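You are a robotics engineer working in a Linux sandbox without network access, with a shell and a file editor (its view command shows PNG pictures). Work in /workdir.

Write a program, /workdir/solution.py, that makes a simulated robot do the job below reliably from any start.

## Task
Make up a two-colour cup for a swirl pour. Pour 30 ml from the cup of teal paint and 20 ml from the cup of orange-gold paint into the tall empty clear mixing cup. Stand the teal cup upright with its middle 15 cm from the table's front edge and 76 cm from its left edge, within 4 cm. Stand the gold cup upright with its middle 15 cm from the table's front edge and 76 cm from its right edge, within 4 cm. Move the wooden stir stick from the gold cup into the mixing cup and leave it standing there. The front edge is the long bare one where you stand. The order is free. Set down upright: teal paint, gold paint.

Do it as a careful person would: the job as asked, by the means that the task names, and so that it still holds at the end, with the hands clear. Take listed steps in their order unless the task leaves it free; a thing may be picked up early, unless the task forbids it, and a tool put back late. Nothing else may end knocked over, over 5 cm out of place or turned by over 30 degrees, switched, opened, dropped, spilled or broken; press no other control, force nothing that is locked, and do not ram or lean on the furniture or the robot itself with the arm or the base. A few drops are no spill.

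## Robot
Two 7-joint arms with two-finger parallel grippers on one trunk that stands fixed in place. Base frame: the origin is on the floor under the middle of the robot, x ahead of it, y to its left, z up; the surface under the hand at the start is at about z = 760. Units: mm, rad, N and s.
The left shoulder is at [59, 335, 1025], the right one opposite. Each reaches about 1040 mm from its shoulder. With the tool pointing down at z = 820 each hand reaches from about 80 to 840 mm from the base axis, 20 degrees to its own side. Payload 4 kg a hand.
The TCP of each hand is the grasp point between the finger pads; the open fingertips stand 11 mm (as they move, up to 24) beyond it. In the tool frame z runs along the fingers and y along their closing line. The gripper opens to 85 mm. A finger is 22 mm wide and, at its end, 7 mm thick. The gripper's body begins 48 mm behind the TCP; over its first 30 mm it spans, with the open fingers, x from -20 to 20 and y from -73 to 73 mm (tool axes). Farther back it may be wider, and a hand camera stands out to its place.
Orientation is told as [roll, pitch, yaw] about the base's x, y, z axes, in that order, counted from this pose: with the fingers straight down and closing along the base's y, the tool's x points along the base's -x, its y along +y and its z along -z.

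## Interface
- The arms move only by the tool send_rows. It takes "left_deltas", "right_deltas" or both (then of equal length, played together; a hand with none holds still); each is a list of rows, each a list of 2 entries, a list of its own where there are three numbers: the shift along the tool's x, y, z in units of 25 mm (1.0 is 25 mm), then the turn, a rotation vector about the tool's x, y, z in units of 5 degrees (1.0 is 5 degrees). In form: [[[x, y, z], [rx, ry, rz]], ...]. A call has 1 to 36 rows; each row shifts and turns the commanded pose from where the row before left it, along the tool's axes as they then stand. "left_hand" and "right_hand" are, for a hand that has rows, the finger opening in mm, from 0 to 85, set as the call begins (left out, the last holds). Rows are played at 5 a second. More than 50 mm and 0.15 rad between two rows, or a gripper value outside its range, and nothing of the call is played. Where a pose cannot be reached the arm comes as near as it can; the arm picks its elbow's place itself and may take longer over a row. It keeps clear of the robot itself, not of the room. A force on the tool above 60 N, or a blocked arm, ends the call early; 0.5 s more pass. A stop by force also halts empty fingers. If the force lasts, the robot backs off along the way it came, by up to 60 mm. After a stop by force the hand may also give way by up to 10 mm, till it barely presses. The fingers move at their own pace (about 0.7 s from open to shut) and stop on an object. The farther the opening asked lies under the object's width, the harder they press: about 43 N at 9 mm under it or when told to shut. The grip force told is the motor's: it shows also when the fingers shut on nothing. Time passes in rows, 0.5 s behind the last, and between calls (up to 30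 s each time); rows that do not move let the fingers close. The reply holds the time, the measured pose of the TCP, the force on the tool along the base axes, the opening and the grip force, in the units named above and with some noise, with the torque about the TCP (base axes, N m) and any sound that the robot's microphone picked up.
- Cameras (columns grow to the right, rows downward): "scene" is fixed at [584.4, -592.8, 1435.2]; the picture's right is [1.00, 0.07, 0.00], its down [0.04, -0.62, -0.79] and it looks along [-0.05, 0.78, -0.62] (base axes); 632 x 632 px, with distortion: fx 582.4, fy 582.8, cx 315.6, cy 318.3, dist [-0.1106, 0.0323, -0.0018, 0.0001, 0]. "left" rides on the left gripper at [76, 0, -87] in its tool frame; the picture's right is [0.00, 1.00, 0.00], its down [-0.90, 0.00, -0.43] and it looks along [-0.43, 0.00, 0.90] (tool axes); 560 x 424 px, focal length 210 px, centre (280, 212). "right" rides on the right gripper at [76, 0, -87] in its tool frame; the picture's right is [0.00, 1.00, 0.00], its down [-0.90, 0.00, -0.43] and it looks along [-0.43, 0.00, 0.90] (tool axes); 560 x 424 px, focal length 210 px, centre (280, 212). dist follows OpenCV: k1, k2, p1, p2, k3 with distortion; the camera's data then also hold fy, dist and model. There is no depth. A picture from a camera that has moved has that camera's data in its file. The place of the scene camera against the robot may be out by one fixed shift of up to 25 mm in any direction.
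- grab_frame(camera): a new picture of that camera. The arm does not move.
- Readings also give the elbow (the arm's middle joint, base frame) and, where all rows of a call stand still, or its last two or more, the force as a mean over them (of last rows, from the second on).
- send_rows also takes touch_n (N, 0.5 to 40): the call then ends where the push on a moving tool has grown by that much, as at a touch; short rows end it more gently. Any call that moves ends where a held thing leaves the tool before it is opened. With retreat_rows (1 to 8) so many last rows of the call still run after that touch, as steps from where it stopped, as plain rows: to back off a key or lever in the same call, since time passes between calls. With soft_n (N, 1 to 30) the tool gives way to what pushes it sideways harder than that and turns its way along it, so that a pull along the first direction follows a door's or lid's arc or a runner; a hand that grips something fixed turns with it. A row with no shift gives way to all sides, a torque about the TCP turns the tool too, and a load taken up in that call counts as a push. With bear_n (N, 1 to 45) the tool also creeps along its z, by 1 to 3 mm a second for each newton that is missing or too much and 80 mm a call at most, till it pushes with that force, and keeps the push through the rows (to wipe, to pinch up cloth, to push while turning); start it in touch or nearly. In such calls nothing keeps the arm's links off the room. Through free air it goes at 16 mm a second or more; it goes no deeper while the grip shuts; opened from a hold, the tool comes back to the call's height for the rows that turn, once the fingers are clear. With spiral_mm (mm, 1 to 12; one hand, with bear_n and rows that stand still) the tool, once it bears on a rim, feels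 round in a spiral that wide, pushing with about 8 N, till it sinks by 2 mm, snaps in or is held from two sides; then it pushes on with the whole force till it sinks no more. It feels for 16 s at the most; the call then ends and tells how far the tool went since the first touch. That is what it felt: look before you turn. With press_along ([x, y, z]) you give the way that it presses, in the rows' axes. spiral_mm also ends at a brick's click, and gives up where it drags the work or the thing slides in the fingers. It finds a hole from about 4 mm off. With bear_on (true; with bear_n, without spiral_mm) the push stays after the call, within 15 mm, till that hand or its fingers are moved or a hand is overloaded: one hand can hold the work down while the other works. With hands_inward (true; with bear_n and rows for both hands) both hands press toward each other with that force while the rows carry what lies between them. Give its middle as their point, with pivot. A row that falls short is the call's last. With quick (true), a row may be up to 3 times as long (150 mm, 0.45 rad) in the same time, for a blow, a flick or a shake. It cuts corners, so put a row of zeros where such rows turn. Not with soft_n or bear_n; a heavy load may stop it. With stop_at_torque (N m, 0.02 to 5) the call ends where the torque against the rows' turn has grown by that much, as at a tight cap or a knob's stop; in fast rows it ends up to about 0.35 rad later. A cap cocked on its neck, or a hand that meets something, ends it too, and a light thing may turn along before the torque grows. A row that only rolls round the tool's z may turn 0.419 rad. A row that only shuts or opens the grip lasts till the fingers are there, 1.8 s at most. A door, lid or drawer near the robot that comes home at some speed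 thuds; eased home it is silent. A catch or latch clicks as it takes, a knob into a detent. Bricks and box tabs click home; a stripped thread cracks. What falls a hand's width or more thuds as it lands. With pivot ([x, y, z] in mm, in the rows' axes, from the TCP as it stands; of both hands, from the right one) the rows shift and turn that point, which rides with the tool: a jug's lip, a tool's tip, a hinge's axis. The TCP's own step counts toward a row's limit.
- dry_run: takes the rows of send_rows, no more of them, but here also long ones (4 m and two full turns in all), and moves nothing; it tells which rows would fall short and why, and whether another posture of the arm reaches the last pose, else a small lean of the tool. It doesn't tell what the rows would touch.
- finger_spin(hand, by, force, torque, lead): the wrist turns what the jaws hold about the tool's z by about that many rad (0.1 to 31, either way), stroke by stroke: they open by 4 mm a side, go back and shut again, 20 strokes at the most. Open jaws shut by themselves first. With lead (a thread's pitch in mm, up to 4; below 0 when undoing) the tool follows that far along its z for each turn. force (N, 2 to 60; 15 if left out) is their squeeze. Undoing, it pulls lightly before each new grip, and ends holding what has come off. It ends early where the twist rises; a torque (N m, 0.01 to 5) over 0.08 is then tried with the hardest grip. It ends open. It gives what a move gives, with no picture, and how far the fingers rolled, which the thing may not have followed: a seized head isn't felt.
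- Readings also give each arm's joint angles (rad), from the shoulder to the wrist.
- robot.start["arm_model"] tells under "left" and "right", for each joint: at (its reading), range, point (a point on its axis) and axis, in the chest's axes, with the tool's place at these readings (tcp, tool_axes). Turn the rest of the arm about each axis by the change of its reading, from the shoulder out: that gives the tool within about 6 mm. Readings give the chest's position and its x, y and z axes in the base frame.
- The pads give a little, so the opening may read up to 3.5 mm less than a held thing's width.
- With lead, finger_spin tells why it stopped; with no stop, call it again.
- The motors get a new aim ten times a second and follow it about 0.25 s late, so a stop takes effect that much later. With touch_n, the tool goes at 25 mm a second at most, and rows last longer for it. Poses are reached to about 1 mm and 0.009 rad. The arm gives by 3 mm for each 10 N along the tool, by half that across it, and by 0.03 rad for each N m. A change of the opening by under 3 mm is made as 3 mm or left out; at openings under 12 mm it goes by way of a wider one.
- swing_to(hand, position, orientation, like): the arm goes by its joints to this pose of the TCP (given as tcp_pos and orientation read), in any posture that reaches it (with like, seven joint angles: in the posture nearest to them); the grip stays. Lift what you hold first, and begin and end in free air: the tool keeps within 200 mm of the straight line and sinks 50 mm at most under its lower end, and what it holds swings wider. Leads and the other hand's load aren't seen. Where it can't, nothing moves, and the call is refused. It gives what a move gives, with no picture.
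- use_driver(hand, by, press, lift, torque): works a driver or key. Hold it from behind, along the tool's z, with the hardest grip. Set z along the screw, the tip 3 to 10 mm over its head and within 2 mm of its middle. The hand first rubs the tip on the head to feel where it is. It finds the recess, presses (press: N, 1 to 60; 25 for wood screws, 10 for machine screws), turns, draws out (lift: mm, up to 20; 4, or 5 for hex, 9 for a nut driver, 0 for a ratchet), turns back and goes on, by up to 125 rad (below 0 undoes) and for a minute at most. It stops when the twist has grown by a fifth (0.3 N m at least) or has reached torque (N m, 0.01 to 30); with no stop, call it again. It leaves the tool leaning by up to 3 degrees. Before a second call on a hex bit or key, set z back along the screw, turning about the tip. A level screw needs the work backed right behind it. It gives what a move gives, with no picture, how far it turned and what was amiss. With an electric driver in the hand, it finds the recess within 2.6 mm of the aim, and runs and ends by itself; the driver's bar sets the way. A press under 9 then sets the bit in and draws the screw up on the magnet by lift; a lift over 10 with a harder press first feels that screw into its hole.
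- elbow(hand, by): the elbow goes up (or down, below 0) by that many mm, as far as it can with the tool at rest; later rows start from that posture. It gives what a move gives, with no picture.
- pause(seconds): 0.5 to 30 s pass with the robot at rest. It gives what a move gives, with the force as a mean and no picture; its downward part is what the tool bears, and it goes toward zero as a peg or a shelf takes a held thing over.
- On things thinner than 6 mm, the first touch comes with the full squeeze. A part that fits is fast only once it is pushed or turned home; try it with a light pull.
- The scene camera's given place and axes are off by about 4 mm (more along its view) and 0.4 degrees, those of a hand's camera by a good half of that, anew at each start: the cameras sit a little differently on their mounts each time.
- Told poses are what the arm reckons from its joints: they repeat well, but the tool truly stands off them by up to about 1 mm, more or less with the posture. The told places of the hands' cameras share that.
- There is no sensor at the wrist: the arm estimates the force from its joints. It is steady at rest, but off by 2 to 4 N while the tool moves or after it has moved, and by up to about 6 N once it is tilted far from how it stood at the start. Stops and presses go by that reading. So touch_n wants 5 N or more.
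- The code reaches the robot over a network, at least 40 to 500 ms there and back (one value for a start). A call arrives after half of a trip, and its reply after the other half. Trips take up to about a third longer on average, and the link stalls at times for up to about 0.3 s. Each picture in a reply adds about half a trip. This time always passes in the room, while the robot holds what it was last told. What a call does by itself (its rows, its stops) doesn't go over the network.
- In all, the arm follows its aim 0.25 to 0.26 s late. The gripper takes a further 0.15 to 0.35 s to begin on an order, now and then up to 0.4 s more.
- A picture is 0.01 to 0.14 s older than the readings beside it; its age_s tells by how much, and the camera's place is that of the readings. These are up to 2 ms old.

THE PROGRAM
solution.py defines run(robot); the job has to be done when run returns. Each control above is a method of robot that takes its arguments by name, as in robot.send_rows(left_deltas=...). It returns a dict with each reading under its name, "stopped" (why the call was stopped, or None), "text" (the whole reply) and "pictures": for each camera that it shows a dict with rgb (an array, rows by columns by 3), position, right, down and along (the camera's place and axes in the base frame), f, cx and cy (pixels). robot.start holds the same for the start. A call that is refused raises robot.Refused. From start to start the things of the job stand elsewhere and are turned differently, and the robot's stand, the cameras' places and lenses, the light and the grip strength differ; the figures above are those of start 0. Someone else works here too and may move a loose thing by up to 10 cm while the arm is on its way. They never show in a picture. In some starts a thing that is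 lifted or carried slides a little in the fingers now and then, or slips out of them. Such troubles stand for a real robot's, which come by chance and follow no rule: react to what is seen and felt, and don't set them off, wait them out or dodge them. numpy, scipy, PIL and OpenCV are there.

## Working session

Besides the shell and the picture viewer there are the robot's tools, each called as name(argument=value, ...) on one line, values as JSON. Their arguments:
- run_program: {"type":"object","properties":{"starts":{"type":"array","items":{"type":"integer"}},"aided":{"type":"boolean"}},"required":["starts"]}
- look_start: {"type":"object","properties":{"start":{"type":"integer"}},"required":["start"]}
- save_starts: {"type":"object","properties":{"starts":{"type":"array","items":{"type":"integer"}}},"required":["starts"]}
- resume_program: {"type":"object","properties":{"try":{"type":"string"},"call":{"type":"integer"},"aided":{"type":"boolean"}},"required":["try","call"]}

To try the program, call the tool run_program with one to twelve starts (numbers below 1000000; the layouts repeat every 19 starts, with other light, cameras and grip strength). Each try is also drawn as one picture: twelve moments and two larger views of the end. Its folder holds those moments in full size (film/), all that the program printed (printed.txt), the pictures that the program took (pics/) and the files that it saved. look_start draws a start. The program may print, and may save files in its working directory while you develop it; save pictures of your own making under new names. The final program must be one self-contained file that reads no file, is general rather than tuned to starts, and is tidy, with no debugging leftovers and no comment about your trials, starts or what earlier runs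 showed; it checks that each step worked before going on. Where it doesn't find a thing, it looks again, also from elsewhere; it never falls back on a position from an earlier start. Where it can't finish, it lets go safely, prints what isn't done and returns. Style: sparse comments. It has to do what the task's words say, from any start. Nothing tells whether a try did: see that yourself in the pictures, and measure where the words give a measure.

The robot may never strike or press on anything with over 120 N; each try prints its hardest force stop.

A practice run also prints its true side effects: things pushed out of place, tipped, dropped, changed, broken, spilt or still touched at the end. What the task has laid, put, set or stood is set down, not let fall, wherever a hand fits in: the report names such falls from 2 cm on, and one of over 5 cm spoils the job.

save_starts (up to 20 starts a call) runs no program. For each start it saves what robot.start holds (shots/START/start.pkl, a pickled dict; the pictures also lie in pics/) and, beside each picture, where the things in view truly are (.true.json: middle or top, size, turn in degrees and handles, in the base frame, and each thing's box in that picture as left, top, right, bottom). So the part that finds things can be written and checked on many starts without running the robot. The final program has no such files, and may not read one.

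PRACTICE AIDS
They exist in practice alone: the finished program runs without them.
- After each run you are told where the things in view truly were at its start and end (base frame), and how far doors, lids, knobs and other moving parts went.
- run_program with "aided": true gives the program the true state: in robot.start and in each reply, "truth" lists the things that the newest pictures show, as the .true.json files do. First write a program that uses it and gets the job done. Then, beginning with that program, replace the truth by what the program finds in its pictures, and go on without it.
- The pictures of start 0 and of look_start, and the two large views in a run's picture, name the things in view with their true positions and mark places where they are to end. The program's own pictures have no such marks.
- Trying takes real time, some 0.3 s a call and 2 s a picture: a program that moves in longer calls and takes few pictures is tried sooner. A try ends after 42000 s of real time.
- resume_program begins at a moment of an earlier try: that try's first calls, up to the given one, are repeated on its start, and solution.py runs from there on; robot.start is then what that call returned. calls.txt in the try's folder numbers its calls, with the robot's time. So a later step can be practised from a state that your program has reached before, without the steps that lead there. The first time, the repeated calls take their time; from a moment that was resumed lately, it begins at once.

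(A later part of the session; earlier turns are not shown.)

```bash
cd /workdir && cat dev/cam.py dev/mont.py dev/geo.py && cat dev/e5.py
```

```text
import json,cv2,numpy as np
def load(f):
    c=json.load(open(f[:-4]+'.json'))
    for k in ('position','right','down','along','dist'):
        if k in c: c[k]=np.array(c[k],float)
    c['rgb']=cv2.imread(f)[:,:,::-1].copy()
    return c
def project(c,P):
    q=np.asarray(P,float)-c['position']
    z=q@c['along']; x=q@c['right']/z; y=q@c['down']/z
    if 'dist' in c:
        k1,k2,p1,p2,k3=c['dist']; r2=x*x+y*y; g=1+r2*(k1+r2*(k2+r2*k3))
        x,y=x*g+2*p1*x*y+p2*(r2+2*x*x),y*g+p1*(r2+2*y*y)+2*p2*x*y
    return np.stack([c['cx']+c['f']*x,c['cy']+c.get('fy',c['f'])*y],-1)
def rect(f,c0,s=4,zr=(755,860),w=40):
    c=load(f); d=np.array([*c0,0])-c['position']; d[2]=0; d/=np.linalg.norm(d); e=np.cross(d,[0,0,1])
    uu,zz=np.meshgrid(np.arange(-w,w,1/s),np.arange(zr[1],zr[0],-1/s))
    uv=project(c,np.array([*c0,0])+uu[...,None]*e+zz[...,None]*np.array([0,0,1])).astype(np.float32)
    im=cv2.remap(c['rgb'][:,:,::-1],uv[...,0],uv[...,1],cv2.INTER_CUBIC)
    for z in range(760,zr[1],10): y=int((zr[1]-z)*s); cv2.line(im,(0,y),(10,y),(0,255,0)); cv2.putText(im,str(z),(10,y+4),0,.35,(0,255,255))
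    cv2.putText(im,f.split('/')[-1][:-4],(50,14),0,.5,(0,255,255))
    return im
def grid(ims,cols):
    ims=list(ims)
    while len(ims)%cols: ims.append(np.zeros_like(ims[0]))
    return np.vstack([np.hstack(ims[k:k+cols]) for k in range(0,len(ims),cols)])
def top(c,z,x0,x1,y0,y1,s):
    yy,xx=np.meshgrid(np.arange(y1,y0,-1/s),np.arange(x1,x0,-1/s))
    uv=project(c,np.stack([xx,yy,0*xx+z],-1)).astype(np.float32)
    im=cv2.remap(c['rgb'][:,:,::-1],uv[...,0],uv[...,1],cv2.INTER_CUBIC)
    for x in range(x0//20*20+20,x1,20): v=int((x1-x)*s); cv2.line(im,(0,v),(8,v),(0,255,0)); cv2.putText(im,str(x),(8,v+4),0,.35,(0,0,255))
    for y in range(y0//20*20+20,y1,20): v=int((y1-y)*s); cv2.line(im,(v,0),(v,8),(0,255,0)); cv2.putText(im,str(y),(v-12,20),0,.35,(0,0,255))
    return im
import sys,cv2,numpy as np,glob
# mont.py out cols scale [crop=x0,y0,x1,y1] files...
out,cols,scale=sys.argv[1],int(sys.argv[2]),float(sys.argv[3]); a=sys.argv[4:]
crop=None
if a[0].startswith('crop='): crop=list(map(int,a[0][5:].split(','))); a=a[1:]
ims=[]
for f in a:
    im=cv2.imread(f)
    if crop: im=im[crop[1]:crop[3],crop[0]:crop[2]]
    im=cv2.resize(im,None,fx=scale,fy=scale,interpolation=cv2.INTER_CUBIC if scale>=1 else cv2.INTER_AREA)
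    cv2.putText(im,f.split('/')[-1][:-4],(3,14),0,0.5,(0,255,255),1); ims.append(im)
h=max(i.shape[0] for i in ims); w=max(i.shape[1] for i in ims)
ims=[cv2.copyMakeBorder(i,0,h-i.shape[0],0,w-i.shape[1],0) for i in ims]
while len(ims)%cols: ims.append(np.zeros_like(ims[0]))
cv2.imwrite(out,np.vstack([np.hstack(ims[k:k+cols]) for k in range(0,len(ims),cols)]))
from base import *
def box(x0,x1,y0,y1,z0,z1,step=6):
    ax=[np.linspace(a,b,int(abs(b-a)//step)+2) for a,b in ((x0,x1),(y0,y1),(z0,z1))]
    g=np.stack(np.meshgrid(*ax,indexing='ij'),-1)
    keep=np.ones(g.shape[:3],bool); keep[1:-1,1:-1,1:-1]=False
    return g[keep]
def hand(w):
    tip=np.interp(w,[0,30,64,85],[24,22.5,17,11]); j=w/2
    rear=np.interp(w,[0,64,85],[61,69,69]); 
    side=[box(-11,11,j,j+7.5,tip-5,tip),box(-11,11,j,j+12,tip-38,tip-5)]
    for (ya,za),(yb,zb),t in (((j+12,tip-38),(j+31,tip-45),14),((j+31,tip-45),(rear,tip-104),14),((j+2,tip-42),(13,-80),19)):
        for s in np.linspace(0,1,10):
            side.append(np.column_stack([np.linspace(-t,t,5),np.full(5,ya+s*(yb-ya)),np.full(5,za+s*(zb-za))]))
    side=np.vstack(side)
    a=np.linspace(0,2*np.pi,20,endpoint=False)
    rings=[np.column_stack([r*np.cos(a),r*np.sin(a),np.full(20,z)]) for z,r in [(z,40) for z in range(-100,-270,-15)]+[(z,54) for z in range(-280,-350,-15)]]
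    return np.vstack([side,side*[1,-1,1],box(-12,12,-18,18,-60,-48,10),box(-20,20,-38,38,-100,-65,12),box(70,99,-14,14,-116,-86,10),box(35,78,-48,48,-165,-143,12),box(-56,-32,-20,20,-122,-85,10)]+rings)
def d_frustum(P,c,r0,r1,z0,z1):
    r=np.hypot(P[...,0]-c[0],P[...,1]-c[1]); z=np.clip(P[...,2],z0,z1)
    dr=r-(r0+(r1-r0)*(z-z0)/(z1-z0)); dz=np.abs(P[...,2]-z)
    d=np.where(dr>0,np.hypot(dr,dz),np.where(dz>0,dz,dr))
    return np.minimum(d,np.hypot(r-r1-1.0,P[...,2]-z1+1.5)-1.5)
def d_cup(P,c): return d_frustum(P,c,23.5,34.5,762,850)
def d_seg(P,a,b):
    a,b=np.array(a,float),np.array(b,float); t=np.clip((P-a)@(b-a)/((b-a)@(b-a)),0,1)
    return np.linalg.norm(P-a-t[...,None]*(b-a),axis=-1)
def d_stick(P,c,yaw):
    y=rad(yaw); e=np.array([np.cos(y),np.sin(y),0]); l=np.array([np.sin(y),-np.cos(y),0]); ax=l*.5+UP*.866
    return np.minimum(*[d_seg(P,np.array(c)+s*e*8-ax*70,np.array(c)+s*e*8+ax*72)-1 for s in (-1,1)])

def run(robot):
    b = Bot(robot)
    T = {t['name']: t for t in robot.start['truth']}
    tab = np.array(T['bare table front']['top'])
    old = {}
    def note(tag, r=None):
        r = r or b.last
        out = []
        for x in r.get('truth', []):
            v = (x.get('centre'), x.get('tilt'))
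            if v[0] and old.get(x['name'], v) != v: out.append((x['name'], v))
            old[x['name']] = v; T[x['name']] = x
        print(tag, b.last['clock'], out)
    def look(h):
        note('look', robot.grab_frame(camera=h))
    note('start')
    b.both({'left': ([380, 620, 1150], R0), 'right': ([380, -620, 1150], R0)})
    note('edges'); print(b.err('left'), b.err('right'))
    look('left'); look('right')
    b.swing('left', [560, 200, 1000], aim(rad(-10), rad(40)))
    note('swing')
    b.swing('right', [560, -200, 1000], aim(rad(10), rad(40)))
    note('swing'); print(b.err('left'), b.err('right'))
    look('left'); look('right'); look('scene')
    h = 'right'
    cup = np.array(T['gold paint cup']['centre'])
    R = aim(rad(4), rad(20))
    g = cup + [0, 0, 44 - 48] - R[:, 2] * 7
    b.move(h, g - R[:, 2] * 70 + [0, -20, 100], R, width=70)
    look(h)
    b.move(h, g - R[:, 2] * 70, R, step=20)
    look(h)
    cup = np.array(T['gold paint cup']['centre'])
    g = cup + [0, 0, 44 - 48] - R[:, 2] * 7
    b.move(h, g - R[:, 2] * 70, R, step=20)
    b.move(h, g, R, step=12)
    print(b.err(h)); look(h)
    for w in (57, 54, 51):
        b.play(h, [b.cmd[h]] * 2, width=w)
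        print(w, b.last[h + '_width'], b.last[h + '_gripper_force'])
    look(h)
    b.move(h, g + [0, 0, 6], step=6)
    b.move(h, g + [-110, -8, 6], step=22)
    look(h)
    s = np.array([tab[0] + 265, tab[1] - 488, g[2] + 35])
    R = aim(rad(-20), rad(20))
    b.play(h, b.line(h, [g[0] - 140, s[1] + 60, s[2]], R, step=25) + b.line(h, s, R, step=20, start=(np.array([g[0] - 140, s[1] + 60, s[2]]), R)))
    look(h)
    b.move(h, s - [0, 0, 25], step=3, touch_n=5)
    print(b.pose(h)[0] - g)
    b.play(h, [b.cmd[h]] * 2, width=85)
    b.move(h, b.cmd[h][0] - R[:, 2] * 90 + [0, 0, 30], aim(rad(-20), rad(45)), step=20)
    b.move(h, b.cmd[h][0] + [-60, 20, 0], step=20)
    look(h)
```

run_program(starts=[0,1,3,5,6,7], aided=true)

```text
start 0: the program ran to its end; ended at 142 s after 76 calls; force stops 0; side effects: none; picture: runs/007_start0/film.png
truly, at the start (base frame, mm): teal paint cup middle [771.0, 154.0, 806.0], turned -90.0 degrees; empty mixing cup middle [651.0, 10.0, 806.0], turned -134.0 degrees; bare table front top [417.0, 0.0, 760.0], turned -90.0 degrees; gold paint cup middle [784.0, -130.0, 806.0], turned -90.0 degrees; gold stir stick middle [781.0, -111.0, 831.0], turned -173.0 degrees; cup pour top [651.0, 10.0, 766.0], turned -134.0 degrees
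truly, at the end (base frame, mm): teal paint cup middle [416.0, 163.0, 804.0], turned 174.0 degrees; empty mixing cup middle [651.0, 10.0, 806.0], turned -134.0 degrees; bare table front top [417.0, 0.0, 760.0], turned -90.0 degrees; gold paint cup middle [440.0, -153.0, 804.0], turned -17.0 degrees; gold stir stick middle [632.0, -2.0, 833.0], turned -59.0 degrees; cup pour top [651.0, 10.0, 766.0], turned -134.0 degrees; berry stir stick middle [773.0, -20.0, 830.0], turned -171.0 degrees; berry paint cup middle [776.0, -39.0, 806.0], turned -90.0 degrees; violet stir stick middle [782.0, 73.0, 830.0], turned 161.0 degrees; violet paint cup middle [776.0, 56.0, 806.0], turned -90.0 degrees; copper stir stick middle [766.0, 273.0, 830.0], turned -169.0 degrees; teal stir stick middle [406.0, 147.0, 828.0], turned 152.0 degrees; copper paint cup middle [769.0, 255.0, 806.0], turned -90.0 degrees; white stir stick middle [773.0, -248.0, 825.0], turned -103.0 degrees; small riser cup middle [670.0, 550.0, 788.0], turned -90.0 degrees; measuring jug middle [797.0, -265.0, 822.0], turned 133.0 degrees
truly, parts that move: kitchen scale tare button slides from 0 (shut) to 2 (open) mm: -0 at the start, -0 to -0 on the way, -0 at the end; spinner switch turns from -12 (shut) to 12 (open) degrees: -12 at the start, -12 to -12 on the way, -12 at the end; spinner plate turns from 0 (shut) to 360 (open) degrees: -0 at the start, -0 to -0 on the way, -0 at the end; gold bottle lid turns from 0 (shut) to 150 (open) degrees: 0 at the start, 0 to 0 on the way, 0 at the end
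shut 37.5 [3. 0. 6.] 0 59.5 7.7 [-0.   1.3 -0.7  1.8 -0.4 -1.3  0.7] 1.4
out 40.7 [3. 1. 6.] 0 59.5 7.3 [ 0.   1.3 -0.8  2.1 -0.5 -1.6  0.6] 2.4
ready 43.6 [ 3. -0.  5.] 0 59.5 7.1 [-0.   1.3 -0.7  2.2 -0.2 -1.5  0.6] 2.0
tilted 48.3 [3. 1. 6.] 45 59.5 7.3 [ 0.3  0.8 -0.6  1.9 -1.2 -1.1  1.6] 2.9
   stick {'name': 'teal stir stick', 'centre': [655.0, 34.0, 900.0], 'size': [18.0, 2.0, 150.0], 'yaw': -146.0, 'tilt': 58, 'foot_top_z': [858.0, 941.0]}
back 53.0 [4. 1. 7.] 1 59.2 6.3 [-0.   1.2 -0.6  2.2 -0.2 -1.5  0.6] 1.9
goal 57.4 [5. 1. 7.] 1 59.2 6.1 [-0.7  1.1 -0.4  2.1  1.8 -0.8 -0. ] 1.8
   stick {'name': 'teal stir stick', 'centre': [434.0, 130.0, 828.0], 'size': [18.0, 2.0, 150.0], 'yaw': 166.0, 'tilt': 31, 'foot_top_z': [764.0, 893.0]} [441.0, 148.0, 804.0]
shut 79.9 [ 3. -1.  5.] 0 59.5 7.5 [-0.1  1.4 -0.9  1.7 -0.3 -1.2  0.9] 1.4
out 83.2 [3. 0. 5.] 0 59.5 8.1 [-0.1  1.4 -0.9  2.1 -0.3 -1.5  0.8] 0.8
MOVED gold ready 88.9 [('teal paint cup', ([441.0, 148.0, 804.0], 0), ([443.0, 153.0, 804.0], 0)), ('teal stir stick', ([434.0, 130.0, 828.0], 31), ([436.0, 135.0, 829.0], 31))]
ready 88.9 [ 3. -0.  4.] 0 59.5 7.3 [ 0.6  1.2 -0.7  1.8 -0.7 -1.5  0.6] 1.5
tilted 93.5 [ 3. -0.  5.] 45 59.5 7.6 [-0.   1.  -1.1  1.9 -0.8 -0.8  0.4] 1.1
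   stick {'name': 'gold stir stick', 'centre': [642.0, 31.0, 899.0], 'size': [18.0, 2.0, 150.0], 'yaw': -122.0, 'tilt': 58, 'foot_top_z': [857.0, 941.0]}
back 98.2 [ 3. -1.  4.] 0 59.5 7.3 [ 0.6  1.2 -0.6  1.8 -0.7 -1.5  0.6] 1.5
MOVED gold goal 103.9 [('teal paint cup', ([443.0, 153.0, 804.0], 0), ([416.0, 163.0, 804.0], 0)), ('teal stir stick', ([436.0, 135.0, 829.0], 31), ([406.0, 147.0, 828.0], 31))]
goal 103.9 [5. 0. 5.] 3 58.9 5.4 [-0.4  1.1 -0.1  2.1  1.7 -1.1  0.1] 0.5
   stick {'name': 'gold stir stick', 'centre': [446.0, -135.0, 828.0], 'size': [18.0, 2.0, 150.0], 'yaw': -19.0, 'tilt': 32, 'foot_top_z': [764.0, 893.0]} [441.0, -153.0, 804.0]
stick shut 124.3 [ 0.  1. 68.] 32 1.6 36.0 [ 1.1  1.   0.9  1.2  2.8 -1.6 -0.6] 0.7
stick up 127.3 [ 1.  1. 68.] 32 1.6 36.3 [ 1.1  0.9  1.   1.   2.9 -1.9 -0.6] 0.3
stick over 131.6 [ 0.  0. 67.] 25 1.6 36.6 [ 1.1  0.7  1.1  1.5  2.3 -1.  -1. ] 1.1
{'name': 'gold stir stick', 'centre': [632.0, -2.0, 833.0], 'size': [18.0, 2.0, 150.0], 'yaw': -59.0, 'tilt': 27, 'foot_top_z': [766.0, 901.0]} [651.0, 10.0, 806.0]

start 1: the program ran to its end; ended at 112 s after 76 calls; force stops 0; side effects: none; picture: runs/007_start1/film.png
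truly, at the start (base frame, mm): teal paint cup middle [821.0, 154.0, 806.0], turned -90.0 degrees; empty mixing cup middle [691.0, 19.0, 806.0], turned 140.0 degrees; bare table front top [467.0, 0.0, 760.0], turned -90.0 degrees; gold paint cup middle [834.0, -130.0, 806.0], turned -90.0 degrees; gold stir stick middle [831.0, -111.0, 831.0], turned -173.0 degrees; cup pour top [691.0, 19.0, 766.0], turned 140.0 degrees
truly, at the end (base frame, mm): teal paint cup middle [447.0, 163.0, 804.0], turned 175.0 degrees; empty mixing cup middle [691.0, 19.0, 806.0], turned 140.0 degrees; bare table front top [467.0, 0.0, 760.0], turned -90.0 degrees; gold paint cup middle [493.0, -149.0, 804.0], turned -15.0 degrees; gold stir stick middle [672.0, 9.0, 833.0], turned -62.0 degrees; cup pour top [691.0, 19.0, 766.0], turned 140.0 degrees; berry stir stick middle [823.0, -20.0, 830.0], turned -171.0 degrees; berry paint cup middle [826.0, -39.0, 806.0], turned -90.0 degrees; violet stir stick middle [832.0, 73.0, 830.0], turned 161.0 degrees; violet paint cup middle [826.0, 56.0, 806.0], turned -90.0 degrees; teal stir stick middle [446.0, 145.0, 828.0], turned 179.0 degrees; copper stir stick middle [816.0, 273.0, 830.0], turned -169.0 degrees; white stir stick middle [823.0, -248.0, 825.0], turned -103.0 degrees; copper paint cup middle [819.0, 255.0, 806.0], turned -90.0 degrees; measuring jug middle [847.0, -265.0, 822.0], turned 133.0 degrees; copper paint jar middle [942.0, 8.0, 787.0], turned -88.0 degrees
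truly, parts that move: kitchen scale tare button slides from 0 (shut) to 2 (open) mm: -0 at the start, -0 to -0 on the way, -0 at the end; spinner switch turns from -12 (shut) to 12 (open) degrees: -12 at the start, -12 to -12 on the way, -12 at the end; spinner plate turns from 0 (shut) to 360 (open) degrees: -0 at the start, -0 to -0 on the way, -0 at the end; gold bottle lid turns from 0 (shut) to 150 (open) degrees: 0 at the start, 0 to 0 on the way, 0 at the end
59.7 6.9 [-0.1  1.4 -0.9  1.6 -0.4 -1.2  1. ] 2.1
out 32.7 [5. 0. 5.] 0 59.7 6.6 [-0.1  1.4 -0.9  1.9 -0.4 -1.5  0.8] 1.7
ready 35.1 [5. 0. 5.] 0 59.7 6.7 [-0.2  1.3 -0.8  2.1 -0.1 -1.4  0.8] 2.7
tilted 39.1 [4. 0. 5.] 45 59.7 6.6 [ 0.2  0.9 -0.8  1.8 -1.2 -1.2  1.8] 2.2
   stick {'name': 'teal stir stick', 'centre': [692.0, 42.0, 898.0], 'size': [18.0, 2.0, 150.0], 'yaw': -151.0, 'tilt': 60, 'foot_top_z': [860.0, 937.0]}
back 43.0 [5. 1. 5.] 0 59.7 6.7 [-0.2  1.3 -0.8  2.1 -0.1 -1.4  0.8] 2.5
goal 46.8 [ 5. -1.  5.] 0 59.7 6.4 [-1.1  1.9 -1.5  2.   1.1  0.6  0.9] 2.1
   stick {'name': 'teal stir stick', 'centre': [494.0, 133.0, 828.0], 'size': [18.0, 2.0, 150.0], 'yaw': -170.0, 'tilt': 32, 'foot_top_z': [764.0, 893.0]} [491.0, 151.0, 804.0]
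shut 65.0 [3. 0. 5.] 0 59.7 7.1 [-0.1  1.4 -0.9  1.6 -0.3 -1.1  1. ] 1.2
out 67.5 [4. 0. 4.] 0 59.7 7.3 [-0.2  1.4 -0.9  1.9 -0.3 -1.4  0.9] 1.4
MOVED gold ready 72.4 [('teal paint cup', ([491.0, 151.0, 804.0], 0), ([491.0, 154.0, 804.0], 0)), ('teal stir stick', ([494.0, 133.0, 828.0], 32), ([500.0, 138.0, 828.0], 31))]
ready 72.4 [3. 1. 4.] 0 59.7 7.5 [ 0.4  1.4 -0.9  1.7 -0.6 -1.6  0.9] 2.0
MOVED gold tilted 76.3 [('teal stir stick', ([500.0, 138.0, 828.0], 31), ([502.0, 139.0, 828.0], 32))]
tilted 76.3 [4. 0. 4.] 45 59.7 7.4 [-0.1  1.3 -1.4  1.8 -0.8 -1.   0.8] 2.0
   stick {'name': 'gold stir stick', 'centre': [683.0, 40.0, 900.0], 'size': [18.0, 2.0, 150.0], 'yaw': -124.0, 'tilt': 58, 'foot_top_z': [858.0, 942.0]}
back 80.1 [ 3. -0.  4.] 0 59.7 7.6 [ 0.4  1.4 -0.9  1.7 -0.6 -1.6  0.8] 1.9
MOVED gold goal 84.7 [('teal paint cup', ([491.0, 154.0, 804.0], 0), ([447.0, 163.0, 804.0], 0)), ('teal stir stick', ([502.0, 139.0, 828.0], 31), ([446.0, 145.0, 828.0], 32))]
goal 84.7 [3. 1. 5.] 0 59.7 6.7 [-0.7  1.2 -0.5  2.   2.  -0.8 -0.2] 1.5
   stick {'name': 'gold stir stick', 'centre': [497.0, -133.0, 828.0], 'size': [18.0, 2.0, 150.0], 'yaw': -13.0, 'tilt': 32, 'foot_top_z': [764.0, 893.0]} [492.0, -151.0, 804.0]
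MOVED stick shut 99.4 [('gold paint cup', ([492.0, -151.0, 804.0], 0), ([493.0, -149.0, 804.0], 0))]
stick shut 99.4 [ 1.  1. 68.] 32 1.5 31.5 [ 1.1  1.1  1.   1.1  2.8 -1.6 -0.5] 1.2
stick up 101.5 [ 1. -0. 67.] 32 1.5 32.0 [ 1.   1.   1.   0.8  2.9 -1.9 -0.5] 1.5
stick over 105.0 [ 2.  0. 67.] 25 1.5 32.1 [ 1.1  0.7  1.1  1.3  2.3 -1.1 -1. ] 1.5
{'name': 'gold stir stick', 'centre': [672.0, 9.0, 833.0], 'size': [18.0, 2.0, 150.0], 'yaw': -62.0, 'tilt': 28, 'foot_top_z': [766.0, 900.0]} [691.0, 19.0, 806.0]

start 3: the program ran to its end; ended at 111 s after 76 calls; force stops 0; side effects: none; picture: runs/007_start3/film.png
truly, at the start (base frame, mm): teal paint cup middle [771.0, 154.0, 806.0], turned -90.0 degrees; empty mixing cup middle [642.0, 15.0, 806.0], turned 111.0 degrees; bare table front top [417.0, 0.0, 760.0], turned -90.0 degrees; gold paint cup middle [784.0, -130.0, 806.0], turned -90.0 degrees; gold stir stick middle [781.0, -111.0, 831.0], turned -173.0 degrees; cup pour top [642.0, 15.0, 766.0], turned 111.0 degrees
truly, at the end (base frame, mm): teal paint cup middle [396.0, 159.0, 804.0], turned 172.0 degrees; empty mixing cup middle [642.0, 15.0, 806.0], turned 111.0 degrees; bare table front top [417.0, 0.0, 760.0], turned -90.0 degrees; gold paint cup middle [439.0, -151.0, 804.0], turned -16.0 degrees; gold stir stick middle [624.0, 3.0, 833.0], turned -57.0 degrees; cup pour top [642.0, 15.0, 766.0], turned 111.0 degrees; berry stir stick middle [773.0, -20.0, 830.0], turned -170.0 degrees; berry paint cup middle [776.0, -39.0, 806.0], turned -90.0 degrees; violet stir stick middle [782.0, 73.0, 830.0], turned 161.0 degrees; violet paint cup middle [776.0, 56.0, 806.0], turned -90.0 degrees; teal stir stick middle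 [396.0, 140.0, 828.0], turned -177.0 degrees; copper stir stick middle [766.0, 273.0, 830.0], turned -169.0 degrees; copper paint cup middle [769.0, 255.0, 806.0], turned -90.0 degrees; small riser cup middle [670.0, 550.0, 788.0], turned -90.0 degrees; white stir stick middle [773.0, -248.0, 825.0], turned -103.0 degrees; measuring jug middle [797.0, -265.0, 822.0], turned 133.0 degrees
truly, parts that move: kitchen scale tare button slides from 0 (shut) to 2 (open) mm: -0 at the start, -0 to -0 on the way, -0 at the end; spinner switch turns from -12 (shut) to 12 (open) degrees: -12 at the start, -12 to -12 on the way, -12 at the end; spinner plate turns from 0 (shut) to 360 (open) degrees: -0 at the start, -0 to -0 on the way, -0 at the end; gold bottle lid turns from 0 (shut) to 150 (open) degrees: 0 at the start, 0 to 0 on the way, 0 at the end
[-0.1  1.3 -0.8  1.8 -0.4 -1.3  0.8] 0.7
out 33.0 [3. 1. 6.] 0 59.9 6.1 [-0.   1.3 -0.8  2.1 -0.4 -1.6  0.7] 1.1
ready 35.2 [3. 1. 7.] 0 59.9 6.6 [-0.1  1.3 -0.7  2.3 -0.1 -1.6  0.7] 1.1
tilted 39.1 [3. 0. 6.] 45 59.9 6.4 [ 0.3  0.9 -0.8  1.9 -1.2 -1.2  1.6] 0.7
   stick {'name': 'teal stir stick', 'centre': [644.0, 41.0, 901.0], 'size': [18.0, 2.0, 150.0], 'yaw': -150.0, 'tilt': 55, 'foot_top_z': [857.0, 945.0]}
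back 43.0 [4. 0. 7.] 0 59.9 5.7 [-0.1  1.3 -0.7  2.3 -0.2 -1.6  0.7] 0.9
goal 46.7 [4. 1. 7.] 0 59.9 6.1 [-0.7  1.2 -0.5  2.1  1.9 -0.7 -0.1] 0.7
   stick {'name': 'teal stir stick', 'centre': [442.0, 129.0, 828.0], 'size': [18.0, 2.0, 150.0], 'yaw': -171.0, 'tilt': 32, 'foot_top_z': [764.0, 893.0]} [440.0, 148.0, 804.0]
shut 63.2 [ 4. -0.  5.] 0 59.6 4.9 [-0.1  1.4 -0.9  1.7 -0.3 -1.2  0.9] 0.6
out 65.7 [4. 0. 5.] 0 59.6 4.8 [-0.1  1.4 -0.9  2.1 -0.3 -1.5  0.8] 0.5
MOVED gold ready 70.7 [('teal paint cup', ([440.0, 148.0, 804.0], 0), ([440.0, 150.0, 804.0], 0)), ('teal stir stick', ([442.0, 129.0, 828.0], 32), ([446.0, 133.0, 829.0], 31))]
ready 70.7 [ 5. -0.  5.] 1 59.2 4.9 [ 0.6  1.2 -0.6  1.8 -0.8 -1.5  0.5] 0.9
MOVED gold tilted 74.5 [('teal stir stick', ([446.0, 133.0, 829.0], 31), ([448.0, 133.0, 828.0], 32))]
tilted 74.5 [ 5. -0.  5.] 45 59.2 4.9 [ 0.   1.  -1.   2.  -0.7 -0.8  0.3] 0.8
   stick {'name': 'gold stir stick', 'centre': [635.0, 34.0, 899.0], 'size': [18.0, 2.0, 150.0], 'yaw': -126.0, 'tilt': 58, 'foot_top_z': [858.0, 941.0]}
MOVED gold back 78.4 [('teal stir stick', ([448.0, 133.0, 828.0], 32), ([451.0, 135.0, 828.0], 32))]
back 78.4 [ 5. -2.  6.] 1 59.2 4.1 [ 0.6  1.2 -0.6  1.9 -0.8 -1.5  0.5] 1.1
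MOVED gold goal 83.5 [('teal paint cup', ([440.0, 150.0, 804.0], 0), ([396.0, 159.0, 804.0], 0)), ('teal stir stick', ([451.0, 135.0, 828.0], 32), ([396.0, 140.0, 828.0], 32))]
goal 83.5 [ 6. -1.  6.] 1 59.2 4.4 [-0.3  1.1  0.   2.1  1.7 -1.2  0.1] 0.6
   stick {'name': 'gold stir stick', 'centre': [448.0, -134.0, 828.0], 'size': [18.0, 2.0, 150.0], 'yaw': -29.0, 'tilt': 32, 'foot_top_z': [764.0, 893.0]} [439.0, -150.0, 804.0]
stick shut 98.4 [-0. -0. 68.] 32 1.6 21.4 [ 1.   1.   0.8  1.1  2.8 -1.7 -0.8] 0.5
stick up 100.5 [-0.  1. 68.] 32 1.6 21.0 [ 1.   0.9  0.9  0.9  2.9 -2.  -0.8] 0.4
stick over 103.8 [-0.  0. 67.] 25 1.6 21.2 [ 1.1  0.6  1.   1.5  2.4 -0.9 -1. ] 1.4
{'name': 'gold stir stick', 'centre': [624.0, 3.0, 833.0], 'size': [18.0, 2.0, 150.0], 'yaw': -57.0, 'tilt': 27, 'foot_top_z': [766.0, 901.0]} [642.0, 15.0, 806.0]

start 5: the program ran to its end; ended at 103 s after 76 calls; force stops 1, the hardest at 67 N; side effects: cup gold tipped; cup pour tipped; cup gold broken; spilled 48 ml or g; cup pour was pushed out of place; cup gold is still touched; picture: runs/007_start5/film.png
truly, at the start (base frame, mm): teal paint cup middle [721.0, 104.0, 806.0], turned -90.0 degrees; empty mixing cup middle [557.0, -46.0, 806.0], turned 179.0 degrees; bare table front top [367.0, -50.0, 760.0], turned -90.0 degrees; gold paint cup middle [733.0, -180.0, 806.0], turned -90.0 degrees; gold stir stick middle [731.0, -161.0, 831.0], turned -173.0 degrees; small riser cup middle [620.0, 670.0, 788.0], turned -90.0 degrees; small riser cup middle [620.0, 500.0, 788.0], turned -90.0 degrees; blank canvas middle [705.0, 585.0, 819.0], turned -90.0 degrees; drip tray middle [705.0, 585.0, 773.0], turned -90.0 degrees; small riser cup middle [790.0,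 670.0, 788.0], turned -90.0 degrees
truly, at the end (base frame, mm): teal paint cup middle [387.0, 109.0, 804.0], turned 178.0 degrees; empty mixing cup middle [389.0, -63.0, 939.0], turned -168.0 degrees; bare table front top [367.0, -50.0, 760.0], turned -90.0 degrees; gold paint cup middle [486.0, -90.0, 963.0], turned 162.0 degrees; gold stir stick middle [635.0, -188.0, 763.0], turned -33.0 degrees; cup pour top [363.0, -46.0, 913.0], turned -168.0 degrees; teal stir stick middle [379.0, 92.0, 828.0], turned 160.0 degrees; copper stir stick middle [716.0, 223.0, 830.0], turned -168.0 degrees; small riser cup middle [620.0, 500.0, 788.0], turned -90.0 degrees; berry stir stick middle [744.0, -68.0, 830.0], turned -176.0 degrees; copper paint cup middle [719.0, 205.0, 806.0], turned -90.0 degrees; violet stir stick middle [732.0, 23.0, 830.0], turned 161.0 degrees; violet paint cup middle [726.0, 6.0, 806.0], turned -90.0 degrees; berry paint cup middle [744.0, -86.0, 806.0], turned -90.0 degrees; blank canvas middle [705.0, 585.0, 819.0], turned -90.0 degrees; white stir stick middle [723.0, -298.0, 825.0], turned -103.0 degrees
truly, parts that move: kitchen scale tare button slides from 0 (shut) to 2 (open) mm: -0 at the start, -0 to -0 on the way, -0 at the end; spinner switch turns from -12 (shut) to 12 (open) degrees: -12 at the start, -12 to -12 on the way, -12 at the end; spinner plate turns from 0 (shut) to 360 (open) degrees: -0 at the start, -0 to -0 on the way, -0 at the end; teal bottle lid turns from 0 (shut) to 150 (open) degrees: 0 at the start, 0 to 0 on the way, 0 at the end; gold bottle lid turns from 0 (shut) to 150 (open) degrees: 0 at the start, 0 to 0 on the way, 0 at the end
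4
out 65.8 [2. 0. 6.] 0 60.5 7.1 [-0.2  1.4 -0.8  2.3 -0.2 -1.7  0.7] 1.8
ready 68.1 [2. 0. 7.] 0 60.5 7.2 [ 0.1  1.4 -0.6  2.5 -0.4 -2.1  0.3] 223.7
tilted 69.3 [2. 0. 6.] 1 60.5 7.2 [ 0.   1.4 -0.7  2.5 -0.3 -2.   0.4] 194.1
   stick {'name': 'gold stir stick', 'centre': [534.0, -174.0, 839.0], 'size': [18.0, 2.0, 150.0], 'yaw': -173.0, 'tilt': 30, 'foot_top_z': [774.0, 905.0]}
stopped stopped in row 9 (right hand): the force on the tool passed its limit at 67 N (the readings are from after the stop); the commanded pose is now the measured one
back 71.8 [21.  0.  1.] 10 57.6 0.8 [ 0.6  1.3 -0.1  2.4 -0.7 -1.9  0. ] 0.0
MOVED gold goal 75.6 [('teal paint cup', ([392.0, 100.0, 804.0], 0), ([387.0, 109.0, 804.0], 0)), ('teal stir stick', ([388.0, 81.0, 828.0], 32), ([379.0, 92.0, 828.0], 32))]
goal 75.6 [19.  1.  1.] 7 57.6 1.2 [ 0.7  1.3 -0.4  2.5 -0.6 -2.   0. ] 176.5
   stick {'name': 'gold stir stick', 'centre': [431.0, -8.0, 828.0], 'size': [18.0, 2.0, 150.0], 'yaw': -163.0, 'tilt': 32, 'foot_top_z': [764.0, 893.0]} [436.0, -26.0, 804.0]
MOVED stick pre 84.4 [('gold paint cup', ([436.0, -26.0, 804.0], 0), ([637.0, 86.0, 859.0], 47)), ('gold stir stick', ([431.0, -8.0, 828.0], 32), ([676.0, 74.0, 862.0], 63))]
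MOVED stick shut 87.3 [('gold paint cup', ([637.0, 86.0, 859.0], 47), ([656.0, 64.0, 805.0], 57))]
stick shut 87.3 [29. -4. -8.] 47 48.0 28.8 [ 0.6  1.4 -0.9  0.4 -1.9 -1.6  1.7] 239.7
MOVED stick up 89.2 [('gold paint cup', ([656.0, 64.0, 805.0], 57), ([603.0, 52.0, 904.0], 58))]
stick up 89.2 [ 33. -12.  14.] 67 47.5 28.9 [ 0.6  1.2 -0.9  0.7 -2.  -1.7  1.6] 190.0
MOVED stick over 93.4 [('empty mixing cup', ([557.0, -46.0, 806.0], 0), ([564.0, -54.0, 809.0], 14)), ('gold paint cup', ([603.0, 52.0, 904.0], 58), ([610.0, -87.0, 880.0], 97))]
stick over 93.4 [89. 36. 24.] 134 47.3 29.3 [ 0.   0.9 -0.9  2.1 -0.9 -1.  -1. ] 128.4
stopped stopped in row 11 (right hand): the arm was blocked (hand on something outside); the commanded pose is now the measured one
MOVED end 102.4 [('empty mixing cup', ([564.0, -54.0, 809.0], 14), ([389.0, -63.0, 939.0], 50)), ('gold paint cup', ([609.0, -87.0, 880.0], 97), ([486.0, -90.0, 963.0], 99)), ('berry stir stick', ([723.0, -70.0, 830.0], 32), ([744.0, -68.0, 830.0], 32)), ('berry paint cup', ([726.0, -89.0, 806.0], 0), ([744.0, -86.0, 806.0], 0))]
{'name': 'gold stir stick', 'centre': [635.0, -188.0, 763.0], 'size': [18.0, 2.0, 150.0], 'yaw': -33.0, 'tilt': 90, 'foot_top_z': [762.0, 764.0]} [389.0, -63.0, 939.0]

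start 6: the program ran to its end; ended at 107 s after 76 calls; force stops 0; side effects: none; picture: runs/007_start6/film.png
truly, at the start (base frame, mm): teal paint cup middle [821.0, 154.0, 806.0], turned -90.0 degrees; empty mixing cup middle [702.0, 13.0, 806.0], turned 128.0 degrees; bare table front top [467.0, 0.0, 760.0], turned -90.0 degrees; gold paint cup middle [834.0, -130.0, 806.0], turned -90.0 degrees; gold stir stick middle [831.0, -111.0, 831.0], turned -173.0 degrees; cup pour top [702.0, 13.0, 766.0], turned 128.0 degrees
truly, at the end (base frame, mm): teal paint cup middle [465.0, 163.0, 804.0], turned 177.0 degrees; empty mixing cup middle [702.0, 13.0, 806.0], turned 128.0 degrees; bare table front top [467.0, 0.0, 760.0], turned -90.0 degrees; gold paint cup middle [493.0, -153.0, 804.0], turned -26.0 degrees; gold stir stick middle [513.0, -158.0, 836.0], turned 5.0 degrees; cup pour top [702.0, 13.0, 766.0], turned 128.0 degrees; teal stir stick middle [468.0, 144.0, 828.0], turned -170.0 degrees; copper stir stick middle [816.0, 273.0, 830.0], turned -169.0 degrees; copper paint cup middle [819.0, 255.0, 806.0], turned -90.0 degrees; small riser cup middle [720.0, 550.0, 788.0], turned -90.0 degrees; berry stir stick middle [823.0, -20.0, 830.0], turned -170.0 degrees; berry paint cup middle [826.0, -39.0, 806.0], turned -90.0 degrees; white stir stick middle [823.0, -248.0, 825.0], turned -103.0 degrees; measuring jug middle [847.0, -265.0, 822.0], turned 133.0 degrees; violet paint cup middle [826.0, 56.0, 806.0], turned -90.0 degrees; violet stir stick middle [832.0, 73.0, 830.0], turned 161.0 degrees
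truly, parts that move: kitchen scale tare button slides from 0 (shut) to 2 (open) mm: -0 at the start, -0 to -0 on the way, -0 at the end; spinner switch turns from -12 (shut) to 12 (open) degrees: -12 at the start, -12 to -12 on the way, -12 at the end; spinner plate turns from 0 (shut) to 360 (open) degrees: -0 at the start, -0 to -0 on the way, -0 at the end; gold bottle lid turns from 0 (shut) to 150 (open) degrees: 0 at the start, 0 to 0 on the way, 0 at the end
shut 30.6 [ 2. -0.  7.] 0 60.1 7.4 [-0.1  1.4 -0.9  1.6 -0.4 -1.2  1. ] 2.5
out 32.8 [ 2. -0.  7.] 0 60.1 6.7 [-0.1  1.4 -0.9  1.9 -0.4 -1.5  0.9] 0.8
ready 34.7 [2. 0. 6.] 0 60.1 7.1 [-0.2  1.3 -0.8  2.1 -0.1 -1.4  0.8] 0.5
tilted 38.5 [ 2. -0.  7.] 45 60.1 7.3 [ 0.2  0.9 -0.8  1.8 -1.2 -1.2  1.8] 0.7
   stick {'name': 'teal stir stick', 'centre': [704.0, 38.0, 899.0], 'size': [18.0, 2.0, 150.0], 'yaw': -147.0, 'tilt': 60, 'foot_top_z': [859.0, 939.0]}
back 42.9 [2. 0. 7.] 0 60.1 7.2 [-0.2  1.3 -0.8  2.1 -0.1 -1.4  0.8] 1.2
goal 47.1 [2. 0. 7.] 1 60.1 7.1 [-1.1  1.9 -1.5  2.   1.   0.6  1. ] 1.0
   stick {'name': 'teal stir stick', 'centre': [494.0, 130.0, 828.0], 'size': [18.0, 2.0, 150.0], 'yaw': -169.0, 'tilt': 32, 'foot_top_z': [764.0, 893.0]} [491.0, 149.0, 804.0]
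shut 63.7 [5. 1. 5.] 0 59.6 6.0 [-0.1  1.3 -0.7  1.6 -0.3 -1.   0.8] 1.8
out 66.1 [5. 1. 5.] 0 59.2 6.4 [-0.1  1.3 -0.8  1.9 -0.3 -1.3  0.7] 1.9
MOVED gold ready 70.7 [('teal paint cup', ([491.0, 149.0, 804.0], 0), ([491.0, 154.0, 804.0], 0)), ('teal stir stick', ([494.0, 130.0, 828.0], 32), ([502.0, 139.0, 828.0], 32))]
ready 70.7 [5. 1. 4.] 0 59.2 6.2 [ 0.4  1.4 -0.9  1.7 -0.5 -1.5  0.9] 2.8
tilted 74.4 [5. 0. 4.] 45 59.6 6.1 [-0.1  1.3 -1.4  1.8 -0.8 -1.   0.8] 2.3
   stick {'name': 'gold stir stick', 'centre': [695.0, 31.0, 899.0], 'size': [18.0, 2.0, 150.0], 'yaw': -124.0, 'tilt': 57, 'foot_top_z': [857.0, 942.0]}
back 78.0 [5. 1. 4.] 0 59.2 6.1 [ 0.4  1.4 -0.9  1.7 -0.5 -1.5  0.9] 2.8
MOVED gold goal 82.4 [('teal paint cup', ([491.0, 154.0, 804.0], 0), ([465.0, 163.0, 804.0], 0)), ('teal stir stick', ([502.0, 139.0, 828.0], 32), ([468.0, 144.0, 828.0], 32))]
goal 82.4 [5. 0. 4.] 0 59.2 6.0 [-0.7  1.2 -0.6  2.   2.  -0.7 -0.3] 1.3
   stick {'name': 'gold stir stick', 'centre': [491.0, -132.0, 829.0], 'size': [18.0, 2.0, 150.0], 'yaw': 3.0, 'tilt': 31, 'foot_top_z': [763.0, 894.0]} [490.0, -151.0, 804.0]
stick shut 97.0 [-1. -0. 68.] 31 1.5 28.2 [ 1.3  1.4  1.7  1.3  2.3 -1.7 -3. ] 1.3
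stick up 99.0 [-1.  0. 69.] 31 1.5 28.1 [ 1.3  1.2  1.8  1.1  2.4 -1.9 -3. ] 1.6
stick over 100.3 [-0.  1. 68.] 25 1.5 28.6 [ 1.2  1.3  2.   1.1  2.1 -2.  -3.1] 134.0
MOVED end 106.8 [('gold paint cup', ([490.0, -151.0, 804.0], 0), ([493.0, -153.0, 804.0], 0))]
{'name': 'gold stir stick', 'centre': [513.0, -158.0, 836.0], 'size': [18.0, 2.0, 150.0], 'yaw': 5.0, 'tilt': 18, 'foot_top_z': [762.0, 910.0]} [702.0, 13.0, 806.0]

start 7: the program ran to its end; ended at 113 s after 76 calls; force stops 1, the hardest at 74 N; side effects: cup gold tipped; cup pour tipped; spilled 46 ml or g; stick violet was pushed out of place; cup pour was pushed out of place; stick berry was pushed out of place; picture: runs/007_start7/film.png
truly, at the start (base frame, mm): teal paint cup middle [721.0, 104.0, 806.0], turned -90.0 degrees; empty mixing cup middle [599.0, -31.0, 806.0], turned 90.0 degrees; bare table front top [367.0, -50.0, 760.0], turned -90.0 degrees; gold paint cup middle [733.0, -180.0, 806.0], turned -90.0 degrees; gold stir stick middle [731.0, -161.0, 831.0], turned -173.0 degrees; cup pour top [599.0, -31.0, 766.0], turned 90.0 degrees; white stir stick middle [723.0, -298.0, 825.0], turned -103.0 degrees; berry stir stick middle [723.0, -69.0, 831.0], turned -171.0 degrees
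truly, at the end (base frame, mm): teal paint cup middle [389.0, 105.0, 804.0], turned -173.0 degrees; empty mixing cup middle [657.0, -54.0, 792.0], turned 71.0 degrees; gold paint cup middle [577.0, -87.0, 958.0], turned 169.0 degrees; gold stir stick middle [770.0, -229.0, 763.0], turned 42.0 degrees; cup pour top [620.0, -38.0, 787.0], turned 71.0 degrees; berry stir stick middle [711.0, -101.0, 831.0], turned 108.0 degrees; berry paint cup middle [729.0, -93.0, 808.0], turned -96.0 degrees; violet paint cup middle [741.0, -26.0, 806.0], turned -93.0 degrees; violet stir stick middle [758.0, -17.0, 830.0], turned 122.0 degrees; copper stir stick middle [716.0, 223.0, 830.0], turned -168.0 degrees; small riser cup middle [620.0, 500.0, 788.0], turned -90.0 degrees; white stir stick middle [723.0, -298.0, 825.0], turned -103.0 degrees; teal stir stick middle [406.0, 96.0, 829.0], turned -124.0 degrees; copper paint cup middle [719.0, 205.0, 806.0], turned -90.0 degrees; measuring jug middle [747.0, -315.0, 822.0], turned 133.0 degrees; copper paint jar middle [842.0, -42.0, 787.0], turned -88.0 degrees
truly, parts that move: kitchen scale tare button slides from 0 (shut) to 2 (open) mm: -0 at the start, -0 to -0 on the way, -0 at the end; spinner plate turns from 0 (shut) to 360 (open) degrees: -0 at the start, -0 to -0 on the way, -0 at the end; spinner switch turns from -12 (shut) to 12 (open) degrees: -12 at the start, -12 to -12 on the way, -12 at the end; gold bottle lid turns from 0 (shut) to 150 (open) degrees: 0 at the start, 0 to 0 on the way, 0 at the end; violet bottle lid turns from 0 (shut) to 150 (open) degrees: 0 at the start, 0 to 0 on the way, 0 at the end; berry bottle lid turns from 0 (shut) to 150 (open) degrees: 0 at the start, 0 to 0 on the way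, 0 at the end
], 82)), ('gold paint cup', ([476.0, -43.0, 804.0], 0), ([676.0, 60.0, 857.0], 54)), ('gold stir stick', ([474.0, -24.0, 829.0], 31), ([713.0, 39.0, 855.0], 64)), ('violet stir stick', ([732.0, 23.0, 830.0], 32), ([743.0, 16.0, 830.0], 32)), ('violet paint cup', ([726.0, 6.0, 806.0], 0), ([729.0, 3.0, 805.0], 1))]
MOVED stick shut 96.3 [('empty mixing cup', ([661.0, -49.0, 792.0], 82), ([659.0, -54.0, 792.0], 83)), ('gold paint cup', ([676.0, 60.0, 857.0], 54), ([692.0, 40.0, 798.0], 72)), ('violet paint cup', ([729.0, 3.0, 805.0], 1), ([744.0, -24.0, 806.0], 0)), ('violet stir stick', ([743.0, 16.0, 830.0], 32), ([762.0, -17.0, 830.0], 31)), ('berry stir stick', ([723.0, -70.0, 830.0], 32), ([723.0, -75.0, 832.0], 29)), ('berry paint cup', ([726.0, -89.0, 806.0], 0), ([726.0, -92.0, 807.0], 3))]
stick shut 96.3 [31. -0. 16.] 79 30.9 26.9 [ 0.6  1.5 -1.6  0.3 -1.2 -1.7  1.9] 232.2
MOVED stick up 98.5 [('empty mixing cup', ([659.0, -54.0, 792.0], 83), ([657.0, -58.0, 792.0], 82)), ('gold paint cup', ([692.0, 40.0, 798.0], 72), ([646.0, 22.0, 904.0], 72)), ('violet stir stick', ([762.0, -17.0, 830.0], 31), ([757.0, -17.0, 830.0], 32)), ('berry stir stick', ([723.0, -75.0, 832.0], 29), ([717.0, -78.0, 833.0], 28)), ('violet paint cup', ([744.0, -24.0, 806.0], 0), ([741.0, -27.0, 806.0], 0))]
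stick up 98.5 [31. -7. 17.] 82 28.8 27.8 [ 0.4  1.4 -1.7  0.6 -1.2 -1.9  1.7] 188.7
MOVED stick over 102.7 [('empty mixing cup', ([657.0, -58.0, 792.0], 82), ([659.0, -54.0, 792.0], 83)), ('gold paint cup', ([646.0, 22.0, 904.0], 72), ([719.0, -131.0, 885.0], 105)), ('berry stir stick', ([717.0, -78.0, 833.0], 28), ([712.0, -119.0, 830.0], 43)), ('berry paint cup', ([726.0, -93.0, 808.0], 4), ([724.0, -99.0, 810.0], 12))]
stick over 102.7 [119.  35.  91.] 90 29.2 27.0 [-0.3  1.7 -1.8  1.8 -0.7 -1.5  0.1] 125.5
stopped stopped in row 9 (right hand): the force on the tool passed its limit at 74 N (the readings are from after the stop); the commanded pose is now the measured one
MOVED end 111.9 [('empty mixing cup', ([659.0, -54.0, 792.0], 83), ([657.0, -54.0, 792.0], 83)), ('gold paint cup', ([720.0, -131.0, 885.0], 105), ([577.0, -87.0, 958.0], 106)), ('berry stir stick', ([712.0, -119.0, 830.0], 43), ([711.0, -101.0, 831.0], 34)), ('berry paint cup', ([724.0, -99.0, 810.0], 12), ([729.0, -93.0, 808.0], 5))]
{'name': 'gold stir stick', 'centre': [770.0, -229.0, 763.0], 'size': [18.0, 2.0, 150.0], 'yaw': 42.0, 'tilt': 90, 'foot_top_z': [762.0, 764.0]} [657.0, -54.0, 792.0]
```

```bash
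cd /workdir && head -12 runs/007_start5/printed.txt | cut -c1-200; ls runs/007_start5/pics | grep png | tr '\n' ' '; sed -n 38,48p runs/007_start5/calls.txt | cut -c1-250
```

```text
shut 31.1 [4. 0. 6.] 0 60.0 6.4 [ 0.1  1.3 -0.8  1.8 -0.5 -1.5  0.7] 1.2
out 33.5 [4. 0. 5.] 0 60.0 6.2 [ 0.2  1.3 -0.8  2.1 -0.6 -1.8  0.6] 1.1
ready 35.9 [ 5. -0.  7.] 2 59.5 5.4 [ 0.4  1.2 -0.5  2.4 -0.5 -1.7  0.2] 0.8
tilted 39.7 [5. 0. 7.] 46 59.5 4.9 [ 0.6  0.8 -0.5  1.9 -1.4 -1.2  1.5] 1.1
   stick {'name': 'teal stir stick', 'centre': [561.0, -23.0, 899.0], 'size': [18.0, 2.0, 150.0], 'yaw': -147.0, 'tilt': 60, 'foot_top_z': [859.0, 938.0]}
back 43.5 [ 5. -0.  6.] 1 59.5 5.4 [ 0.5  1.2 -0.4  2.4 -0.5 -1.7  0.2] 1.2
goal 47.0 [ 5. -0.  7.] 1 59.5 5.1 [-0.1  1.1  0.2  2.3  1.5 -1.4  0.3] 1.0
   stick {'name': 'teal stir stick', 'centre': [388.0, 81.0, 828.0], 'size': [18.0, 2.0, 150.0], 'yaw': 172.0, 'tilt': 32, 'foot_top_z': [764.0, 893.0]} [392.0, 100.0, 804.0]
shut 63.4 [ 1. -0.  7.] 0 60.5 7.4 [-0.2  1.3 -0.8  2.  -0.2 -1.3  0.8] 2.4
out 65.8 [2. 0. 6.] 0 60.5 7.1 [-0.2  1.4 -0.8  2.3 -0.2 -1.7  0.7] 1.8
ready 68.1 [2. 0. 7.] 0 60.5 7.2 [ 0.1  1.4 -0.6  2.5 -0.4 -2.1  0.3] 223.7
tilted 69.3 [2. 0. 6.] 1 60.5 7.2 [ 0.   1.4 -0.7  2.5 -0.3 -2.   0.4] 194.1
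000_left.png 000_right.png 000_scene.png 003_left.png 006_right.png 009_left.png 010_right.png 011_scene.png 013_left.png 015_left.png 019_left.png 021_left.png 023_left.png 026_left.png 028_left.png 031_left.png 033_left.png 038_left.png 040_left.png 044_right.png 046_right.png 050_right.png 052_right.png 054_right.png 057_right.png 059_right.png 061_right.png 064_right.png 068_right.png 070_right.png 071_left.png 072_scene.png 074_right.png 078_right.png 080_right.png 083_right.png 084_left.png 089_right.png 090_left.png 38 58.8 s grab_frame
39 59.6 s send_rows
40 61.4 s send_rows
41 61.5 s grab_frame
42 63.4 s send_rows
43 63.5 s grab_frame
44 65.8 s send_rows
45 65.9 s grab_frame
46 68.1 s send_rows
47 68.2 s grab_frame
48 69.3 s send_rows
```

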